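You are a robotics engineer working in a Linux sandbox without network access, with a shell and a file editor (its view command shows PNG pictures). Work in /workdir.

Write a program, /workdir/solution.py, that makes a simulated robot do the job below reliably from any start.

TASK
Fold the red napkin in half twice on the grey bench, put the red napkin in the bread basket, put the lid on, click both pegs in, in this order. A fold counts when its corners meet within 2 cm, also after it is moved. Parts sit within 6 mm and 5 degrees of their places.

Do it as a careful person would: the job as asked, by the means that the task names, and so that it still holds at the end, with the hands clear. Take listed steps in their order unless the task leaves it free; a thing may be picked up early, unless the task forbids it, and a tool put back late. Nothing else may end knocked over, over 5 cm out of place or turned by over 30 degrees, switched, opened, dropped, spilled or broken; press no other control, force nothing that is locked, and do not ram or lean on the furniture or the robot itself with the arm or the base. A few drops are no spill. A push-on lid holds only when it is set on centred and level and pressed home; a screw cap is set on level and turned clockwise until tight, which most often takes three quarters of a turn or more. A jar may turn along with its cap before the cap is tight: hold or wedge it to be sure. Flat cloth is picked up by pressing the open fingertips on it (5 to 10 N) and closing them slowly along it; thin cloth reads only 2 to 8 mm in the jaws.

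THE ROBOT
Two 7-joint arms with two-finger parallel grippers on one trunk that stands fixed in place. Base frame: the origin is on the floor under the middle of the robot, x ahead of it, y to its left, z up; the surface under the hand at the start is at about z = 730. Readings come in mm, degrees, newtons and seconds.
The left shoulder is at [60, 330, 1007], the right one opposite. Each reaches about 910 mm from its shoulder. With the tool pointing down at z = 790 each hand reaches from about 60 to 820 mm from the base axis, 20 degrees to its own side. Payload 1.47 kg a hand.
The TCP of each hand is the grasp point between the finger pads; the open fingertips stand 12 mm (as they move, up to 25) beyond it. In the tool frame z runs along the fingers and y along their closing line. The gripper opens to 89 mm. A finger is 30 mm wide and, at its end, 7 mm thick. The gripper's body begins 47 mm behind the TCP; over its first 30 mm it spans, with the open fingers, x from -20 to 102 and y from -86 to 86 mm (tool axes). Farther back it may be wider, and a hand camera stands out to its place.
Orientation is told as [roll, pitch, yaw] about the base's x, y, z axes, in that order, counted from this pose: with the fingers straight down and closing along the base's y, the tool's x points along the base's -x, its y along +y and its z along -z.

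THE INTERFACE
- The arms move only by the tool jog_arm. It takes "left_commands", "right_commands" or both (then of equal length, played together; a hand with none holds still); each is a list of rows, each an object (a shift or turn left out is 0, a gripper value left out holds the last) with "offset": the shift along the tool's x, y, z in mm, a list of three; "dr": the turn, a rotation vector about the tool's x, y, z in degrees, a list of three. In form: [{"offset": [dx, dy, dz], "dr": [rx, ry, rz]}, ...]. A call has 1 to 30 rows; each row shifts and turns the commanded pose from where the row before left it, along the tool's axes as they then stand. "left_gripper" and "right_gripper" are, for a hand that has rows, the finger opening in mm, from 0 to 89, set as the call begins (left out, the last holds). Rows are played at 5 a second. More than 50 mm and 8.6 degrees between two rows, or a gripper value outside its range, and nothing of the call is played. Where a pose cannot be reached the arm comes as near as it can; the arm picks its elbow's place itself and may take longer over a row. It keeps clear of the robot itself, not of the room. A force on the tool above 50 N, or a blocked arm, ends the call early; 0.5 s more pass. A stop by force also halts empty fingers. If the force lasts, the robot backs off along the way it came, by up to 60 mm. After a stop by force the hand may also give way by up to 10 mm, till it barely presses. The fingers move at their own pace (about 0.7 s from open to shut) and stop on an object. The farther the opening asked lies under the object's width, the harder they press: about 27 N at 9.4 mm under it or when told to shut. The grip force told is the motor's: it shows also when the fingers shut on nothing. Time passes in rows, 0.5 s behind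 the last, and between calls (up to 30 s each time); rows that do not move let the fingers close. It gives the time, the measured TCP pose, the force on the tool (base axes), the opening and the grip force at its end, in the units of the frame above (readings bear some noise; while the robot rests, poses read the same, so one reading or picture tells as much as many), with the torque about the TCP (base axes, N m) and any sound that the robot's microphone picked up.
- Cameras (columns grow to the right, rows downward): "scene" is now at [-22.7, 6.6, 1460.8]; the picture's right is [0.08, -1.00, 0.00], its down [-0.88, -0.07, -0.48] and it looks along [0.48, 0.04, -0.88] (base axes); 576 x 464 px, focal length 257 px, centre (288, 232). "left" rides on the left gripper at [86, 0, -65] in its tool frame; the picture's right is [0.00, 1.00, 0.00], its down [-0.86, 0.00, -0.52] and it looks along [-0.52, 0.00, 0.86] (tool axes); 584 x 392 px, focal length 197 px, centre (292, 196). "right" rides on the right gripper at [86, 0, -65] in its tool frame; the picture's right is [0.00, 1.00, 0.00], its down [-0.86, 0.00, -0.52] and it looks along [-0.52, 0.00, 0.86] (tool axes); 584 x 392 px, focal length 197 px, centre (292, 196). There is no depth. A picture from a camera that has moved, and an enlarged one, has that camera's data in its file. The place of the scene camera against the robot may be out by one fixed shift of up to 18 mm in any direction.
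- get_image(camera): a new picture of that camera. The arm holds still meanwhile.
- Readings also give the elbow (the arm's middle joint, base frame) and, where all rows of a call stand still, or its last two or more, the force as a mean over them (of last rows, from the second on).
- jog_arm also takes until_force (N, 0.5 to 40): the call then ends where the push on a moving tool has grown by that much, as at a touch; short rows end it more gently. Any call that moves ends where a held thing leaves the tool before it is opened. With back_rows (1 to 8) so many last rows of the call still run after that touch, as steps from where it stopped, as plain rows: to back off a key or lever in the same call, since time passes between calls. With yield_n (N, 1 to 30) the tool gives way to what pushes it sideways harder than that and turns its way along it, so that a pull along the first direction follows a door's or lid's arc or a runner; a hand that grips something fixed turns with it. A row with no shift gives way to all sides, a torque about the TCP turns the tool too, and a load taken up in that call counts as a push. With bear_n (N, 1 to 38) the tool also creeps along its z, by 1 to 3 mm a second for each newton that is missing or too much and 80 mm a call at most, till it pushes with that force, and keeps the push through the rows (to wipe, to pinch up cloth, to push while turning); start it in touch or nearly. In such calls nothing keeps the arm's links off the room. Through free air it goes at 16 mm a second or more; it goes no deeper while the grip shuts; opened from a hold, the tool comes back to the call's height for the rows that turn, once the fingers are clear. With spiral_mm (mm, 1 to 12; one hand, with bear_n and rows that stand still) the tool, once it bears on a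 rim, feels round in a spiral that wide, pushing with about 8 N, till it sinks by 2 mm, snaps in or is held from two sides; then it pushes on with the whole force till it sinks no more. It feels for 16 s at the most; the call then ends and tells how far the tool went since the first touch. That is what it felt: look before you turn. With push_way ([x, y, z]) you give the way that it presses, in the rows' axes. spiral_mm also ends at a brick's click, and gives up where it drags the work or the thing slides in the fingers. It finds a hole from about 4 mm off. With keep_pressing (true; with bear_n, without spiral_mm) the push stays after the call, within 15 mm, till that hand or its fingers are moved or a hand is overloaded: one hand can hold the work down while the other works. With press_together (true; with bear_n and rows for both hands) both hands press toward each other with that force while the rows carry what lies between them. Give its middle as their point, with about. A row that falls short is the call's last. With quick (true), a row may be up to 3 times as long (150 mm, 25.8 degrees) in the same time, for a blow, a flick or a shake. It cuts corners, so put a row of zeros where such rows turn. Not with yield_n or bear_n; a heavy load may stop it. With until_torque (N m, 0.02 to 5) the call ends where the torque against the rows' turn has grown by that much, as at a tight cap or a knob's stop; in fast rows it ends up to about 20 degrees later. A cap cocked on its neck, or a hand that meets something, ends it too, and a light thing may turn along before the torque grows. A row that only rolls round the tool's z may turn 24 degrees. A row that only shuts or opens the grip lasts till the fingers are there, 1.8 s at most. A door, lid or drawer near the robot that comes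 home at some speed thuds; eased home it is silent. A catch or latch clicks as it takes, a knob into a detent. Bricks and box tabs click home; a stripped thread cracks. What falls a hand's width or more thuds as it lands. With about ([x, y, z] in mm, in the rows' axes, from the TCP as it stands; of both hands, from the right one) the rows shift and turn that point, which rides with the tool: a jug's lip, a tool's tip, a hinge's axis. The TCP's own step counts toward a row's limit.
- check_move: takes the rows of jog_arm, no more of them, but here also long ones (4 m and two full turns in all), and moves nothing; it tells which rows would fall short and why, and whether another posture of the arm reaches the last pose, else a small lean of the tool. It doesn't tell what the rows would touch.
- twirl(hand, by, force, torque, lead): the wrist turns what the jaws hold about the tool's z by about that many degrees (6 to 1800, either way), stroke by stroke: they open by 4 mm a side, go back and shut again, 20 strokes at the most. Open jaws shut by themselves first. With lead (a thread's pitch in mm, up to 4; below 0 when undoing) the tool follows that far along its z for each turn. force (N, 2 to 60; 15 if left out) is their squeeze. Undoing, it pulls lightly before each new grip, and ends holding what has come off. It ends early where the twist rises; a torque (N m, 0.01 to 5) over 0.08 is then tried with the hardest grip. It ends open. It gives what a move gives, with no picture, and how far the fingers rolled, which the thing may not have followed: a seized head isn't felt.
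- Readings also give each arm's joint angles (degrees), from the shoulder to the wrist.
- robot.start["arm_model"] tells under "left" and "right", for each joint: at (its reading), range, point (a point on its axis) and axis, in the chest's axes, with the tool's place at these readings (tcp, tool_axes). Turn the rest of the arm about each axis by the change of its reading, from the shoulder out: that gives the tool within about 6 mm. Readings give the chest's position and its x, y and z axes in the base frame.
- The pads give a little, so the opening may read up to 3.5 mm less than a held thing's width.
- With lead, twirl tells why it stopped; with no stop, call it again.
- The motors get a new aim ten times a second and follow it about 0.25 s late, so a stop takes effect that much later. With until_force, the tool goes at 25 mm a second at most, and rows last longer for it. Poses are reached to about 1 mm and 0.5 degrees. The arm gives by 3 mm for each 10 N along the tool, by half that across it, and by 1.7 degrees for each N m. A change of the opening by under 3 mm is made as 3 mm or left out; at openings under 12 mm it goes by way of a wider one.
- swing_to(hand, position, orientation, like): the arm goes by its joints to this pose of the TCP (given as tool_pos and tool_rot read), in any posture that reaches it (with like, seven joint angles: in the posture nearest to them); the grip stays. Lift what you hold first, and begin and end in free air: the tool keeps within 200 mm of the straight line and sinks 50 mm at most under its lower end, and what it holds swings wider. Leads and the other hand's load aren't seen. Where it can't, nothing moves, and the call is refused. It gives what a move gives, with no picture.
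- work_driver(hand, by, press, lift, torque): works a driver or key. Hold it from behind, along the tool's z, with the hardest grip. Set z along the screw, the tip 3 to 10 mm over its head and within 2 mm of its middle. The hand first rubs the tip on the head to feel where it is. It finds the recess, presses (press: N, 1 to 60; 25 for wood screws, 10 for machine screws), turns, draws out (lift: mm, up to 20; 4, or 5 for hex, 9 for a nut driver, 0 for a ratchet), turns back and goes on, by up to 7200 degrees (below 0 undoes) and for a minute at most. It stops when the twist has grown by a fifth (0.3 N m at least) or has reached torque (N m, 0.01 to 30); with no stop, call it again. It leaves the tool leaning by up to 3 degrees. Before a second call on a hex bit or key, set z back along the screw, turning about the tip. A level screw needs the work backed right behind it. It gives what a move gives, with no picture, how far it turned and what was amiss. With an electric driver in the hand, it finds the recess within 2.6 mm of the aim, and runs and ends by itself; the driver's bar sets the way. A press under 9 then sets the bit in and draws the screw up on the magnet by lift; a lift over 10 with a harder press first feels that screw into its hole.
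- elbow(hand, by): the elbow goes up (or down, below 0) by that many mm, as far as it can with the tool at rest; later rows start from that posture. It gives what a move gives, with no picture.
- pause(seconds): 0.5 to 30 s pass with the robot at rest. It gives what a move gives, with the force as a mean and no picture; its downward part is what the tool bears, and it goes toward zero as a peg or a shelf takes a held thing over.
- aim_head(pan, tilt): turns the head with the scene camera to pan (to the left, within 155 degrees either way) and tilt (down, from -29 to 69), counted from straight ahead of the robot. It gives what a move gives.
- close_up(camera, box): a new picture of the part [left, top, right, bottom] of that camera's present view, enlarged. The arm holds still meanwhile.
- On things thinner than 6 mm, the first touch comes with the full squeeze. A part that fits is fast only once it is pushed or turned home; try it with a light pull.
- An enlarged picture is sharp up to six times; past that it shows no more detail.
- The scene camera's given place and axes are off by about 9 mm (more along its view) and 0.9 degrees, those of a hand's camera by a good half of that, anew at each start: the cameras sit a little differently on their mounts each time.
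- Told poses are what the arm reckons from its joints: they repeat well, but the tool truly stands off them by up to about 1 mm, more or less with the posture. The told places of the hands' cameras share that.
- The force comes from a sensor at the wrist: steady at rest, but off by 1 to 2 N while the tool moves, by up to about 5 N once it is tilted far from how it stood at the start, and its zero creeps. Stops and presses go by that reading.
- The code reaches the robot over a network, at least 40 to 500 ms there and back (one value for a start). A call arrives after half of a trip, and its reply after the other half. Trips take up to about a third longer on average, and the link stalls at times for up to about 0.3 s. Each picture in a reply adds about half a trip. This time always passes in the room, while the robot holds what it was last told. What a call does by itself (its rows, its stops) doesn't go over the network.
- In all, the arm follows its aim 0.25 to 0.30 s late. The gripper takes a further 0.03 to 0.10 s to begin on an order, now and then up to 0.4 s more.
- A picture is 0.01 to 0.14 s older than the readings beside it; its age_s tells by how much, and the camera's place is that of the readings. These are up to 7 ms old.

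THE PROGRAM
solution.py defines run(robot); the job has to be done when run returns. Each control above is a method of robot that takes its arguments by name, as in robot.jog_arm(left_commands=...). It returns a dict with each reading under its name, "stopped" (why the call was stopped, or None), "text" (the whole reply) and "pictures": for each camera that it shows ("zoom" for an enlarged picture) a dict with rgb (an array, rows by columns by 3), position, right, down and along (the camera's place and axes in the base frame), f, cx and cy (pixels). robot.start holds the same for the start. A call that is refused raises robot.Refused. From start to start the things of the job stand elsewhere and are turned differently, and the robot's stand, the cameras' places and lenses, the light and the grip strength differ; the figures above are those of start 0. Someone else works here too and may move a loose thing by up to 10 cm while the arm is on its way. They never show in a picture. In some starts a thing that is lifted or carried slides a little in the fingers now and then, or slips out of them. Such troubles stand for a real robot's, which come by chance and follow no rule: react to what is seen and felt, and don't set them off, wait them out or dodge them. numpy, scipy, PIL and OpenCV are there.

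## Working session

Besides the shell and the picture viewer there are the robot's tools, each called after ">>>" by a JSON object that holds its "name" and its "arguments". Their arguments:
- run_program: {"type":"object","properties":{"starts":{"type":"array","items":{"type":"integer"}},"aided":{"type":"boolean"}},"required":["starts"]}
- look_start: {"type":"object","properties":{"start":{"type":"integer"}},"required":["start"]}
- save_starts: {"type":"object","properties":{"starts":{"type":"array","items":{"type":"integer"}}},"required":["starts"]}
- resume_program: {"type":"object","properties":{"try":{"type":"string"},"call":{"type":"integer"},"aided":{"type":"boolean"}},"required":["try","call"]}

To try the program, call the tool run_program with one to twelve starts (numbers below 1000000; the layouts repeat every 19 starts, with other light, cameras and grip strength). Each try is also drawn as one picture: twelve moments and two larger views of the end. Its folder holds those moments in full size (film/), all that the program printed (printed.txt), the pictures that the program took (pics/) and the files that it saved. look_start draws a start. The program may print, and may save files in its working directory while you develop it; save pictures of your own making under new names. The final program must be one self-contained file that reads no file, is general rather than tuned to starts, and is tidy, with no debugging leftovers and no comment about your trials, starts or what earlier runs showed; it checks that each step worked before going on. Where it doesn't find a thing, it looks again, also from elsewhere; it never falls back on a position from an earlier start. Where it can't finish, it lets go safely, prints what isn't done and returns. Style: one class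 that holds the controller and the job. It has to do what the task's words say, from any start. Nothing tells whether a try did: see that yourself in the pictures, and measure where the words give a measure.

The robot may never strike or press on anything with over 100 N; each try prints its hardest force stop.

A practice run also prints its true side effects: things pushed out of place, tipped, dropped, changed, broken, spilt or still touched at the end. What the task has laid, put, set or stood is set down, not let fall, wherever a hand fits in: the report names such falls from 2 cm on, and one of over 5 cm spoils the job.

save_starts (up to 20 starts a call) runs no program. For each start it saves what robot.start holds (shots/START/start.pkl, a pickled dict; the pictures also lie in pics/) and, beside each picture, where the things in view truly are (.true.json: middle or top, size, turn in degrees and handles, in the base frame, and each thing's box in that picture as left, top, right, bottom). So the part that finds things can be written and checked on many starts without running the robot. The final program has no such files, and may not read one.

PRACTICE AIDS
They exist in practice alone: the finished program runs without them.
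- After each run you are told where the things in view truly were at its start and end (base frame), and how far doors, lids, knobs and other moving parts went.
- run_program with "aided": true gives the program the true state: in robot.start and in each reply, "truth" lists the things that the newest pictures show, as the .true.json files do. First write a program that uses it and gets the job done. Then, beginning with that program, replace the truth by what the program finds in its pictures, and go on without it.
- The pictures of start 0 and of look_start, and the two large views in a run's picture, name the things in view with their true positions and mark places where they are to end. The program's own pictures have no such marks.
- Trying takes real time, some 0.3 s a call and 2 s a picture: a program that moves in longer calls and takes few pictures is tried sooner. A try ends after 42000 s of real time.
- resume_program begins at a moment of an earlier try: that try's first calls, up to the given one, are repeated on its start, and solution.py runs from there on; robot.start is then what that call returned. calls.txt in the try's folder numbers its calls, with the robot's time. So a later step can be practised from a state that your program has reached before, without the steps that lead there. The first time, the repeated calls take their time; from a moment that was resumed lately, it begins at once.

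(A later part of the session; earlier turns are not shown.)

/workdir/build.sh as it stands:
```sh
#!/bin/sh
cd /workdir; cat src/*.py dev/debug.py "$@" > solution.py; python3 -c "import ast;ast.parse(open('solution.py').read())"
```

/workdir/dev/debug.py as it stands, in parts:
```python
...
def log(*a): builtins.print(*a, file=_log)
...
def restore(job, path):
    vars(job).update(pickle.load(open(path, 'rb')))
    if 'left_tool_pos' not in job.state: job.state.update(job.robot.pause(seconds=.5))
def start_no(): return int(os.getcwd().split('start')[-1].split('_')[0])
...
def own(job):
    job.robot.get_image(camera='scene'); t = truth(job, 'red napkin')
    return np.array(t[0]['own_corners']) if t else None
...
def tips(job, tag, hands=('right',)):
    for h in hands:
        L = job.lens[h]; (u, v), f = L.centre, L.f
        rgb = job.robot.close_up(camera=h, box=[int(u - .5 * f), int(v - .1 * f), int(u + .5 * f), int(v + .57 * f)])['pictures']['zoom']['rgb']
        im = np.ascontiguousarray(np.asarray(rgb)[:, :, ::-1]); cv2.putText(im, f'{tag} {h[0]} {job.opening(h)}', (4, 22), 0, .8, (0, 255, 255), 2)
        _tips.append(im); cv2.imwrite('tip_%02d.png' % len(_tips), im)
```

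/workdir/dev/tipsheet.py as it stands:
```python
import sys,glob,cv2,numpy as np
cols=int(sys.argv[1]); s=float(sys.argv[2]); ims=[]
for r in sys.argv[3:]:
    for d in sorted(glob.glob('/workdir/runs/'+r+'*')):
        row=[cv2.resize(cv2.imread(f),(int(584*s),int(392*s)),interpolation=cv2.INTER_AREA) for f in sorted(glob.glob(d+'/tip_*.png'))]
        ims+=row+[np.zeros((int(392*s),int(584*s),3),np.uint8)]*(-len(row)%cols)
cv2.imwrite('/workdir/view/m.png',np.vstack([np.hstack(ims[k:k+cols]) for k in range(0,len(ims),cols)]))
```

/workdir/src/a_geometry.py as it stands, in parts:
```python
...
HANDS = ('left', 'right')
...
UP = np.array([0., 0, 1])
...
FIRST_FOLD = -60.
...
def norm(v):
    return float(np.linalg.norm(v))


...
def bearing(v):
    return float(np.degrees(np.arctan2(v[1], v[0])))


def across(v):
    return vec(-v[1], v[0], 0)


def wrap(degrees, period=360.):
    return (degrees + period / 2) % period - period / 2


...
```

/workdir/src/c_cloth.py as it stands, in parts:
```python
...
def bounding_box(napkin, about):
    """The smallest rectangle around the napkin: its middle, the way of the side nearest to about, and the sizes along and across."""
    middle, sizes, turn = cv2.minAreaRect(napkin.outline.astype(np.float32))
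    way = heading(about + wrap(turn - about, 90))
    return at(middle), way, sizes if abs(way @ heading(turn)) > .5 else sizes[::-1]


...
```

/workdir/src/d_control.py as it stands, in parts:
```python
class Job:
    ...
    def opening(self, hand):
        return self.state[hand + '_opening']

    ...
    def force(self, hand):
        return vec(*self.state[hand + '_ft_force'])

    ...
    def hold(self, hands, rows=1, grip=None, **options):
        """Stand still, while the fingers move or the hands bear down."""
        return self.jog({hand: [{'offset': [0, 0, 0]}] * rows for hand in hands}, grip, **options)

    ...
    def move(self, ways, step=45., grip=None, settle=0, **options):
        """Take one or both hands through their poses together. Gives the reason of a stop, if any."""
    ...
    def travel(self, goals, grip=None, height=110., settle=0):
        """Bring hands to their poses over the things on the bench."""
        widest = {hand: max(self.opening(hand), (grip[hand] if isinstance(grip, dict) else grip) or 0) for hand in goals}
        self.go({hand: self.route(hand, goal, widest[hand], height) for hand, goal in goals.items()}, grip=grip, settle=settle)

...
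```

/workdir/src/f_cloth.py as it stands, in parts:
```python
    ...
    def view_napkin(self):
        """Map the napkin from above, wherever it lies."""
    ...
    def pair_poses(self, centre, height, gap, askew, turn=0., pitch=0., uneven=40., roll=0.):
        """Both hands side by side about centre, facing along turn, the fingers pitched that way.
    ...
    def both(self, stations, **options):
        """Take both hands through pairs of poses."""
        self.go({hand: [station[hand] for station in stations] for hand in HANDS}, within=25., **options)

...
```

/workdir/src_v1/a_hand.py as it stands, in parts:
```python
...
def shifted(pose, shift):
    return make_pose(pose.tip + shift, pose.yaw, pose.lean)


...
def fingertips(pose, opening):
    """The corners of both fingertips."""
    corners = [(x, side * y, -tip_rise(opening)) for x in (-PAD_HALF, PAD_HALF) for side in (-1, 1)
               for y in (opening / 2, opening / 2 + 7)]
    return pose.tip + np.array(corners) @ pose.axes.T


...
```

```bash
cd /workdir; cat src/b_things.py src/c_cloth.py
```

```text
# ---------------------------------------------------------------- finding the rigid things

def colours(image, seen):
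    """Masks of the job's materials on a map, judged against the grey of the bench."""
    smooth = cv2.GaussianBlur(image, (0, 0), .8)
    pixels = smooth[seen] if seen.any() else smooth.reshape(-1, 3)
    grey = pixels[(np.ptp(pixels, axis=1) < .25 * pixels.max(1)) & (pixels.max(1) > 35)]
    tint = np.median(grey / grey.mean(1, keepdims=True), 0) if len(grey) > 200 else np.ones(3)
    r, g, b = np.moveaxis(smooth / tint, -1, 0)
    strength, hue = (r - b) / (r + g + b + 15), (g - b) / np.maximum(r - b, 1)
    return SimpleNamespace(
        strength=strength, hue=hue, red=r, redness=(r - g) / (r + g + 10),
        napkin=seen & (strength > .09) & (hue < .16),
        peg=seen & (strength > .2) & (hue > .17) & (hue < .33),
        wood=seen & (strength > .09) & (hue > .29) & (hue < .49),
        straw=seen & (strength > .055) & (hue >= .49))


def find_wall(views):
    """The x at which the bench ends at the brighter wall."""
    grid = make_grid((880, 0), (240, 560), 2.)
    rises = []
    for view in views:
        image, seen = top_view(view, grid)
        light = np.log(image.mean(2) + 10)
        light[~seen] = np.nan
        rise = light[3:] - light[:-3]
        rises.append(np.where(np.isfinite(rise).sum(1) > 60, np.nanmedian(np.c_[rise, np.zeros(len(rise))], 1), 0))
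    rise = np.mean(rises, 0)
    if rise.max() < .08:
        return None
    first = int(np.argmax(rise > min(.6 * rise.max(), .15)))
    return float(grid.origin[0] + grid.step * (first + rise[first:first + 4].argmax() + 1.5))


def find_weave(view, grid):
    """Middle and turn (by quarters) of the big woven squares that a picture shows."""
    image, seen = top_view(view, grid, 35.)
    straw = ndimage.gaussian_filter(colours(image, seen).straw.astype(float), 5 / grid.step) > .3
    found = []
    for blob in blobs(morph(ndimage.binary_fill_holes(straw), cv2.MORPH_OPEN, 30 / grid.step)):
        if blob.sum() * grid.step ** 2 > 170 ** 2:
            middle, sides, turn = cv2.minAreaRect(grid.xy[blob].astype(np.float32))
            found.append(SimpleNamespace(centre=at(middle), yaw=turn, whole=min(sides) > 225))
    return found


def find_holes(view, near, height, radius, reach):
    """Round holes in wood within reach of a point, at a known height, as (score, point), best first."""
    grid = make_grid(near, reach, .7)
    image, seen = top_view(view, grid, height)
    look = colours(image, seen)
    wood = morph(look.wood, cv2.MORPH_OPEN, 2).astype(np.float32)
    span = np.arange(-int((radius + 6) / grid.step), int((radius + 6) / grid.step) + 1) * grid.step
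    distance = np.hypot(*np.meshgrid(span, span))

    def ring(values, inner, outer):
        weight = np.clip(np.minimum(distance - inner, outer - distance) / grid.step + .5, 0, 1)
        return cv2.filter2D(values.astype(np.float32), -1, (weight / weight.sum()).astype(np.float32))

    red = np.log(look.red + 8)
    step = ring(red, radius, radius + 1.8) - ring(red, radius - 1.8, radius)
    score = ndimage.gaussian_filter(step, .7) * (ring(wood, radius + 1.5, radius + 5) > .55)
    peaks = np.argwhere((score == ndimage.maximum_filter(score, 21)) & (score > .1))
    found = []
    for i, j in peaks:
        patch = np.maximum(score[max(i - 2, 0):i + 3, max(j - 2, 0):j + 3] - .75 * score[i, j], 0)
        middle = vec(max(i - 2, 0), max(j - 2, 0)) + ndimage.center_of_mass(patch)
        found.append((float(score[i, j]), at(grid.origin + middle * grid.step, height)))
    return sorted(found, key=lambda hole: -hole[0])


def find_hole_pair(view, near, height, radius):
    """Middle and turn of the two peg holes of the lid or the basket."""
    holes = find_holes(view, near, height, radius, HOLE_OUT + 60)[:8]
    pairs = [(min(s, t), p, q) for k, (s, p) in enumerate(holes) for t, q in holes[:k]
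             if abs(norm(p - q) - 2 * HOLE_OUT) < 4.5 and norm((p + q)[:2] / 2 - near[:2]) < 70]
    if not pairs:
        return None
    _, p, q = max(pairs, key=lambda pair: pair[0])
    return SimpleNamespace(centre=at((p + q) / 2), yaw=bearing(p - q), holes=[p, q])


def has_knob(view, centre):
    """Whether the woven square at centre is the lid."""
    grid = make_grid(centre, 130, 1.5)
    wood = colours(*top_view(view, grid, KNOB_TOP)).wood & (np.linalg.norm(grid.xy - centre[:2], axis=-1) < 60)
    return morph(wood, cv2.MORPH_OPEN, 7 / grid.step).any()


def find_racks(view, grid, weaves):
    """Middle and turn of whatever, beside the lid and the basket, looks like the pale wooden peg rack."""
    look = colours(*top_view(view, grid, RACK_TOP))
    straw = ndimage.binary_fill_holes(look.straw & (look.strength > .08))
    for weave in weaves:
        straw &= weave_distance(grid.xy, weave) > 3
    racks = []
    for blob in blobs(morph(straw, cv2.MORPH_OPEN, 8 / grid.step)):
        middle, (length, width), turn = cv2.minAreaRect(grid.xy[blob].astype(np.float32))
        if 75 < max(length, width) < 125 and 20 < min(length, width) < 55:
            racks.append(SimpleNamespace(centre=at(middle), yaw=turn + 90 * (width > length)))
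    return racks


def find_napkin(view, grid):
    """Points of the napkin, wherever it lies."""
    red = morph(colours(*top_view(view, grid, 10.)).napkin, cv2.MORPH_CLOSE, 6 / grid.step)
    parts = blobs(morph(red, cv2.MORPH_OPEN, 5 / grid.step))
    return grid.xy[parts[0]][::5] if parts else np.zeros((0, 2))


def find_pegs(view, grid):
    """The lying pegs on a map: middle, way from head to pin, and whether all of the peg shows."""
    look = colours(*top_view(view, grid, PEG_RADIUS))
    rim = (look.strength > .13) & (look.hue > .15) & (look.hue < .36)
    pegs = []
    for head in blobs(morph(look.peg, cv2.MORPH_OPEN, 4 / grid.step)):
        if not 130 < head.sum() * grid.step ** 2 < 1300:
            continue
        middle = grid.xy[head].mean(0)
        labels, _ = ndimage.label(head | (rim & (np.linalg.norm(grid.xy - middle, axis=-1) < 40)))
        points = grid.xy[labels == labels[head][0]]
        way = np.linalg.eigh(np.cov(points.T))[1][:, 1]
        along = (points - points.mean(0)) @ way
        way, along = (way, along) if np.mean(along ** 3) > 0 else (-way, -along)
        low, high = np.percentile(along, [.5, 99.8])
        whole = abs(high - low - PEG_LENGTH) < 7
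        centre = points.mean(0) + way * (low + high) / 2 if whole else middle
        pegs.append(SimpleNamespace(centre=at(centre, PEG_RADIUS), way=vec(*way, 0), whole=whole))
    return pegs


# ---------------------------------------------------------------- reading the napkin

def map_napkin(view, grid, height=2.):
    """The napkin as a picture shows it, or None: mask, outline (anticlockwise), and redness (1: a red check)."""
    image, seen = top_view(view, grid, height)
    look = colours(image, seen)
    peg = morph(morph(look.peg, cv2.MORPH_OPEN, 6 / grid.step), cv2.MORPH_DILATE, 3 / grid.step)
    red = morph(morph(look.napkin & ~peg, cv2.MORPH_CLOSE, 6 / grid.step), cv2.MORPH_OPEN, 3 / grid.step)
    parts = blobs(red)
    if not parts or parts[0].sum() * grid.step ** 2 < 60 ** 2:
        return None
    redness = look.redness / np.percentile(look.redness[parts[0]], 80)
    mask = parts[0] | (morph(parts[0], cv2.MORPH_DILATE, 6 / grid.step) & (redness > .17) & ~peg)
    mask = ndimage.binary_fill_holes(morph(mask, cv2.MORPH_CLOSE, 5 / grid.step))
    border = max(cv2.findContours(mask.astype(np.uint8), cv2.RETR_EXTERNAL, cv2.CHAIN_APPROX_NONE)[0], key=len)
    line = ndimage.gaussian_filter1d(grid.origin + border[:, 0, ::-1] * grid.step, 2, axis=0, mode='wrap')
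    line = line if cv2.contourArea(line.astype(np.float32), True) > 0 else line[::-1]
    way = np.r_[0, np.cumsum(np.linalg.norm(np.diff(line, axis=0), axis=1))]
    outline = np.column_stack([np.interp(np.arange(0, way[-1]), way, line[:, k]) for k in (0, 1)])
    return SimpleNamespace(grid=grid, mask=mask, redness=redness, outline=outline, area=mask.sum() * grid.step ** 2,
                           image=image, centre=at(grid.xy[mask].mean(0)), whole=seen[morph(mask, cv2.MORPH_DILATE, 3)].all()
                           and not (mask[[0, -1]].any() or mask[:, [0, -1]].any()))


def bends(outline, span):
    """By how many degrees an outline turns at each point, judged over span to either side (above 0: outward)."""
    before, after = outline - np.roll(outline, span, 0), np.roll(outline, -span, 0) - outline
    return wrap(np.degrees(np.arctan2(after[:, 1], after[:, 0]) - np.arctan2(before[:, 1], before[:, 0])))


def match_check(napkin, origin, way, side, offsets, turns, pattern):
    """Where a piece of the check pattern fits best near origin, its u along way and its v to that side.

    Gives the fit (1 at best), the origin and the way.
    """
    uv, wanted = pattern
    ways = np.array([heading(bearing(way) + turn)[:2] for turn in turns])
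    frames = np.stack([ways, side * ways[:, ::-1] * (-1, 1)], 1)
    shifts = np.array([(u, v) for u in offsets[0] for v in offsets[1]])
    values = sample(napkin.grid, napkin.redness, origin[:2] + (shifts[:, None] + uv) @ frames[:, None])
    values -= values.mean(-1, keepdims=True)
    fit = values @ unit(wanted - wanted.mean()) / (np.linalg.norm(values, axis=-1) + 1e-6)
    turn, shift = np.unravel_index(fit.argmax(), fit.shape)
    return float(fit.max()), at(origin[:2] + shifts[shift] @ frames[turn]), vec(*ways[turn], 0)


def check_pattern(u_range, v_range, corner):
    """Points around the first red check at the napkin's edge or corner, with their redness."""
    u, v = np.meshgrid(np.arange(*u_range, 1.), np.arange(*v_range, 1.), indexing='ij')
    redness = np.where((u % CHECK >= CHECK - STRIPE) | (v % CHECK >= CHECK - STRIPE), .3, 1.)
    redness[(v < 0) | (corner & (u < 0))] = .12
    redness = ndimage.gaussian_filter(redness, 1.5, mode='nearest')
    return np.column_stack([u[::2, ::2].ravel(), v[::2, ::2].ravel()]) + .5, redness[::2, ::2].ravel()


def cream_sign(napkin, origin, way, inward):
    """Above 0 if a cream stripe runs along the edge outside the red check at origin."""
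    line = origin + np.arange(5, 25, 2.)[:, None] * way
    band, bench, stripe = (vec(*(np.median(sample(napkin.grid, napkin.image[..., channel], line + depth * inward))
                                 for channel in range(3))) for depth in (-4, -12, 31))
    return float((band - bench) @ (stripe - bench) / max(norm(stripe - bench) ** 2, 1) - .42)


def find_corners(napkin):
    """The napkin's own corners that lie flat on the bare bench, best first.

    Each has its tip, the ways of its two edges and whether these are cream.
    """
    outline, pattern = napkin.outline, check_pattern((-5, 46), (-5, 46), True)
    bend = bends(outline, 24)
    corners = []
    for k in np.flatnonzero((bend == ndimage.maximum_filter1d(bend, 41, mode='wrap')) & (bend > 55) & (bend < 125)):
        tip = outline[k]
        middle = unit(outline[(k + 24) % len(outline)] - tip) + unit(outline[k - 24] - tip)
        fit, origin, way = match_check(napkin, tip, heading(bearing(middle) - 45), 1, [np.arange(-6, 8, 1.5)] * 2,
                                       range(-15, 16, 3), pattern)
        ways = [way, across(way)]
        creaminess = [cream_sign(napkin, origin, ways[j], ways[1 - j]) for j in (0, 1)]
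        cream = [sign > 0 for sign in creaminess]
        tip = origin - STRIPE * (cream[0] * ways[1] + cream[1] * ways[0])
        corners.append(SimpleNamespace(fit=fit, tip=tip, origin=origin, ways=ways, cream=cream, creaminess=creaminess))
    return sorted(corners, key=lambda corner: -corner.fit)


def follow_edge(napkin, corner, j):
    """The checks along one edge of a corner, as far as that edge lies open.

    Each has a point on the edge, the ways along and inward, and how flat the napkin lies there (1 at best).
    """
    side, rim, inner = 1 - 2 * j, check_pattern((-14, 42), (-10, 22), False), check_pattern((-10, 38), (6, 66), False)
    origin, way, checks = corner.origin, corner.ways[j], []
    for _ in range(9):
        fit, origin, way = match_check(napkin, origin + CHECK * way, way, side, (np.arange(-9, 3.1, 1.5), np.arange(-9, 9.1, 1.5)),
                                       range(-30, 31, 5), rim)
        inward = side * across(way)
        if fit < .6 or sample(napkin.grid, napkin.mask.astype(float), [origin + 14 * way - 12 * inward])[0] > .5:
            break
        flat = match_check(napkin, origin, way, side, [np.arange(-3, 3.1, 1.5)] * 2, range(-12, 13, 3), inner)[0]
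        checks.append(SimpleNamespace(point=origin + 14 * way - STRIPE * corner.cream[j] * inward, way=way, inward=inward, flat=flat))
    return checks


def make_hold(place, way, inward=None, corner=False):
    """A place to lift by, the way from it along the held edge to the other hand, and, on a true edge, the way inward."""
    return SimpleNamespace(place=at(place), way=unit(at(way) - at((0, 0))), inward=inward, corner=corner)


def find_holds(napkin):
    """Pairs of places to lift the napkin by, each with its merit.

    Best are the corners of a whole edge, then a corner and a far point of its edge, then any two ends of the heap.
    """
    def by_corner(corner, j):
        return make_hold(corner.tip, corner.ways[j], corner.ways[1 - j], True)

    corners = [corner for corner in find_corners(napkin) if corner.fit > .76]
    pairs = []
    for corner in corners:
        corner.edges = [follow_edge(napkin, corner, j) for j in (0, 1)]
        for j, checks in enumerate(corner.edges):
            for count, check in enumerate(checks, 1):
                merit = 12 + 7 * count - 2 * sum(other.flat < .45 for other in checks[:count]) + 110 * (min(check.flat, .65) - .5)
                far = make_hold(check.point, -check.way, check.inward)
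                pairs.append((merit + 40 * (corner.fit - .8), [by_corner(corner, j), far]))
    for k, a in enumerate(corners):
        for b in corners[:k]:
            ends = [[(norm(one.edges[j][-1].point - other.tip) if len(one.edges[j]) > 7 else 99,
                      -one.ways[j] @ (other.tip - one.tip), j) for j in (0, 1)] for one, other in ((a, b), (b, a))]
            joined, length = min(min(ends[0])[0], min(ends[1])[0]) < 45, norm(a.tip - b.tip)
            if length < NAPKIN + 12 and (joined or (sum(a.cream) + sum(b.cream)) % 2):
                i, j = (min(end, key=lambda edge: (edge[0] > 45, edge[1]))[2] for end in ends)
                whole = joined and max(len(a.edges[i]), len(b.edges[j])) == 9 and length > NAPKIN - 20
                pairs.append((20 + 15 * joined + 60 * whole + 20 * (a.fit + b.fit), [by_corner(a, i), by_corner(b, j)]))
    outline = napkin.outline
    bend = bends(outline, 30)
    ends = [outline[k] + 24 * across(unit(outline[(k + 30) % len(outline)] - outline[k - 30]))[:2]
            for k in np.flatnonzero((bend == ndimage.maximum_filter1d(bend, 51, mode='wrap')) & (bend > 15))]
    for k, a in enumerate(ends):
        pairs += [(min(norm(a - b), 300) / 12, [make_hold(a, b - a), make_hold(b, a - b)]) for b in ends[:k]]
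    return [(merit, holds) for merit, holds in pairs if norm(holds[0].place - holds[1].place) > 105 + 20 * sum(hold.corner for hold in holds)]


def bounding_box(napkin, about):
    """The smallest rectangle around the napkin: its middle, the way of the side nearest to about, and the sizes along and across."""
    middle, sizes, turn = cv2.minAreaRect(napkin.outline.astype(np.float32))
    way = heading(about + wrap(turn - about, 90))
    return at(middle), way, sizes if abs(way @ heading(turn)) > .5 else sizes[::-1]


def find_middle_line(napkin):
    """If the napkin lies spread out: the middles of its left and right edges, as holds."""
    centre, ahead, _ = bounding_box(napkin, 0)
    left = across(ahead)
    corners = {(np.sign((corner.tip - centre) @ ahead), np.sign((corner.tip - centre) @ left)): corner
               for corner in find_corners(napkin)[::-1] if corner.fit > .74}
    if len(corners) < 4 or napkin.area < .965 * NAPKIN ** 2 or any(
            abs(norm(a.tip - b.tip) - NAPKIN / 2 * norm(vec(*p) - q)) > 13 for p, a in corners.items() for q, b in corners.items()):
        return None
    along = {key: int(abs(corner.ways[1] @ ahead) > .7) for key, corner in corners.items()}
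    cream_end = np.sign(sum(key[0] * corner.creaminess[1 - along[key]] for key, corner in corners.items()))
    pattern, middles = check_pattern((-48, 42), (-6, 46), False), {hand: [] for hand in HANDS}
    for key, corner in corners.items():
        j, checks = along[key], follow_edge(napkin, corner, along[key])
        if len(checks) >= 5:
            _, origin, way = match_check(napkin, checks[4].point - 14 * checks[4].way, checks[4].way, 1 - 2 * j,
                                         (np.arange(-3, 3.1, .5), np.arange(-2, 9.)), range(-4, 5), pattern)
            middle = origin - STRIPE * ((key[0] == cream_end) * way + corner.cream[j] * (1 - 2 * j) * across(way))
            middles[HANDS[int(key[1] < 0)]].append(middle)
    if any(not found or norm(found[0] - found[-1]) > 7 for found in middles.values()):
        return None
    middles = {hand: np.mean(found, 0) for hand, found in middles.items()}
    return {hand: make_hold(middles[hand], SIDE[hand] * (middles['right'] - middles['left'])) for hand in HANDS}
```

```bash
cd /workdir; cat > dev/k5.py <<'EOF'
def test(job, op, F, inset, drag, high, rop):
    nap = job.view_napkin(); centre, way, (width, length) = bounding_box(nap, FIRST_FOLD)
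    Q0 = own(job); log('RES', op, F, inset, drag, high, rop, 'Q0', ((Q0 - centre) @ across(way)).round(), ((Q0 - centre) @ way).round())
    c = centre; a, b = c - (width / 2 - 22) * way, c + (width / 2 - inset) * way
    poses = job.pair_poses((a + b) / 2, 0, norm(a - b), dict.fromkeys(HANDS, 0), wrap(bearing(a - b) - 90), uneven=2.)
    job.travel({h: shifted(p, UP * (25 if h == 'left' else 35)) for h, p in poses.items()}, grip={'left': op, 'right': rop})
    def pinch(h, F):
        pose = poses[h]; low = shifted(pose, UP * (2 + pose.tip[2] - fingertips(pose, op)[:, 2].min()))
        job.move({h: low}, step=6., until_force=F)
        for _ in range(5):
            job.hold([h], 2, bear_n=F)
            if job.force(h)[2] > F / 2: break
        job.hold([h], 1, grip=0, bear_n=F)
    pinch('left', F)
    pose = poses['right']; low = {'left': shifted(poses['left'], UP * 15), 'right': shifted(pose, UP * (high + pose.tip[2] - fingertips(pose, 0)[:, 2].min()))}
    job.move({h: [p, shifted(p, -drag * way)] for h, p in low.items()}, step=10., settle=1); tips(job, 'drag')
    Q = own(job); log('RES drag', ((Q - Q0) @ across(way)).round(), ((Q - Q0) @ way).round(), job.opening('left'))
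    poses = {h: shifted(p, -drag * way) for h, p in poses.items()}; c = c - drag * way
    job.hold(['right'], 1, grip=0); tips(job, 'pinched')
    Q = own(job); log('RES moved', ((Q - Q0) @ across(way)).round(), ((Q - Q0) @ way).round())
    job.both([{h: shifted(p, UP * (185 + (high if h == 'right' else 0))) for h, p in poses.items()}], step=25., settle=3)
    Q = own(job); log('RES hanging z', Q[:, 2] - 730, 'u', ((Q - c) @ way).round(), job.opening('left'), job.opening('right'))
def main(job):
    restore(job, '../058_start%d/state_half.pkl' % start_no())
    test(job, *{21: (48, 12, 27, 38, 12, 48), 28: (48, 12, 27, 38, 17, 48), 30: (48, 12, 27, 46, 17, 40)}[start_no()])
EOF
./build.sh dev/k5.py
```

```text
(no output)
```

>>> {"name": "resume_program", "arguments": {"try": "058_start21", "call": 103, "aided": true}}

```text
start 21: the program ran to its end; ended at 235 s after 15 calls; force stops 0; side effects: bread napkin is still touched; picture: runs/086_start21/film.png
truly, at the start (base frame, mm): red napkin middle [526.0, -34.0, 748.0], its own corners [[641.0, 12.0, 734.0], [553.0, -87.0, 731.0], [552.0, -162.0, 749.0], [427.0, 89.0, 731.0]], 32% lying open; bread basket top [602.0, -346.0, 734.0], turned -153.0 degrees; bread basket middle [602.0, -346.0, 757.0], turned -153.0 degrees; woven basket lid middle [458.0, 342.0, 757.0], turned 16.0 degrees; red lid peg middle [607.0, 93.0, 740.0], turned 148.0 degrees; red lid peg middle [692.0, 43.0, 740.0], turned -157.0 degrees
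truly, at the end (base frame, mm): red napkin middle [503.0, 23.0, 848.0], its own corners [[546.0, -55.0, 772.0], [559.0, -46.0, 784.0], [539.0, -59.0, 778.0], [536.0, -56.0, 776.0]], 6% lying open; grey bench top [575.0, -10.0, 730.0], turned -90.0 degrees; bread basket top [602.0, -346.0, 734.0], turned -153.0 degrees; bread basket middle [602.0, -346.0, 757.0], turned -153.0 degrees; woven basket lid middle [457.0, 370.0, 757.0], turned 16.0 degrees; red lid peg middle [717.0, 246.0, 741.0], turned -91.0 degrees; red lid peg middle [707.0, 305.0, 741.0], turned -91.0 degrees
```

>>> {"name": "resume_program", "arguments": {"try": "058_start28", "call": 95, "aided": true}}

```text
start 28: the program ran to its end; ended at 236 s after 15 calls; force stops 0; side effects: bread napkin is still touched; picture: runs/087_start28/film.png
truly, at the start (base frame, mm): red napkin middle [446.0, 128.0, 751.0], its own corners [[553.0, 190.0, 738.0], [494.0, 74.0, 731.0], [505.0, 88.0, 750.0], [309.0, 195.0, 731.0]], 28% lying open; grey bench top [475.0, 140.0, 730.0], turned -90.0 degrees; bread basket top [379.0, -209.0, 734.0], turned -9.0 degrees; bread basket middle [379.0, -209.0, 757.0], turned -9.0 degrees; woven basket lid middle [397.0, 599.0, 757.0], turned -107.0 degrees; red lid peg middle [365.0, 352.0, 740.0], turned 22.0 degrees; red lid peg middle [260.0, 217.0, 740.0], turned 82.0 degrees
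truly, at the end (base frame, mm): red napkin middle [416.0, 166.0, 849.0], its own corners [[458.0, 94.0, 774.0], [470.0, 93.0, 780.0], [440.0, 77.0, 784.0], [447.0, 87.0, 775.0]], 6% lying open; grey bench top [475.0, 140.0, 730.0], turned -90.0 degrees; bread basket top [379.0, -209.0, 734.0], turned -9.0 degrees; bread basket middle [379.0, -209.0, 757.0], turned -9.0 degrees; woven basket lid middle [397.0, 599.0, 757.0], turned -107.0 degrees; red lid peg middle [370.0, 397.0, 741.0], turned 47.0 degrees; red lid peg middle [277.0, 392.0, 741.0], turned -90.0 degrees
```

>>> {"name": "resume_program", "arguments": {"try": "058_start30", "call": 95, "aided": true}}

```text
start 30: the program ran to its end; ended at 234 s after 15 calls; force stops 0; side effects: bread napkin is still touched; picture: runs/088_start30/film.png
truly, at the start (base frame, mm): red napkin middle [569.0, 9.0, 754.0], its own corners [[657.0, 98.0, 736.0], [614.0, -18.0, 731.0], [642.0, -4.0, 777.0], [515.0, 84.0, 731.0]], 22% lying open; bread basket top [631.0, -361.0, 734.0], turned 3.0 degrees; bread basket middle [631.0, -361.0, 757.0], turned 3.0 degrees; woven basket lid middle [511.0, 324.0, 757.0], turned -88.0 degrees; red lid peg middle [732.0, 328.0, 740.0], turned 2.0 degrees; red lid peg middle [820.0, 224.0, 740.0], turned 75.0 degrees
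truly, at the end (base frame, mm): red napkin middle [527.0, 27.0, 849.0], its own corners [[570.0, -46.0, 775.0], [593.0, -30.0, 796.0], [559.0, -59.0, 782.0], [569.0, -49.0, 780.0]], 6% lying open; grey bench top [625.0, -10.0, 730.0], turned -90.0 degrees; bread basket top [631.0, -361.0, 734.0], turned 3.0 degrees; bread basket middle [631.0, -361.0, 757.0], turned 3.0 degrees; woven basket lid middle [510.0, 366.0, 757.0], turned -91.0 degrees; red lid peg middle [732.0, 328.0, 740.0], turned 2.0 degrees; red lid peg middle [820.0, 224.0, 740.0], turned 75.0 degrees
```

```bash
cd /workdir; for d in runs/08[6-8]*; do echo $d; grep "RES\|Error" $d/log.txt | cut -c1-200; done; python3 dev/tipsheet.py 4 0.6 086 087 088
```

```text
runs/086_start21
RES 48 12 27 38 12 48 Q0 [ 179.  171. -173. -169.] [80. 82. 84. 82.]
RES drag [-30. -29.  22.  21.] [-30. -31. -31. -28.] 2.7
RES moved [-44. -42.  40.  35.] [-19. -23. -20. -19.]
RES hanging z [42. 54. 48. 46.] u [101.  99. 101.  97.] 2.7 3.1
runs/087_start28
RES 48 12 27 38 17 48 Q0 [ 176.  174. -172. -169.] [78. 81. 85. 82.]
RES drag [-28. -29.  23.  22.] [-22. -21. -25. -23.] 3.7
RES moved [-46. -41.  42.  38.] [-12. -15. -15. -15.]
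RES hanging z [44. 50. 54. 45.] u [ 99. 106. 105.  99.] 3.7 3.3
runs/088_start30
RES 48 12 27 46 17 40 Q0 [ 179.  165. -172. -164.] [76. 75. 82. 80.]
RES drag [-31. -32.  26.  23.] [-37. -37. -34. -33.] 2.7
RES moved [-46. -41.  38.  33.] [-29. -33. -27. -27.]
RES hanging z [45. 66. 52. 50.] u [ 94.  93. 100.  97.] 2.7 3.2
```

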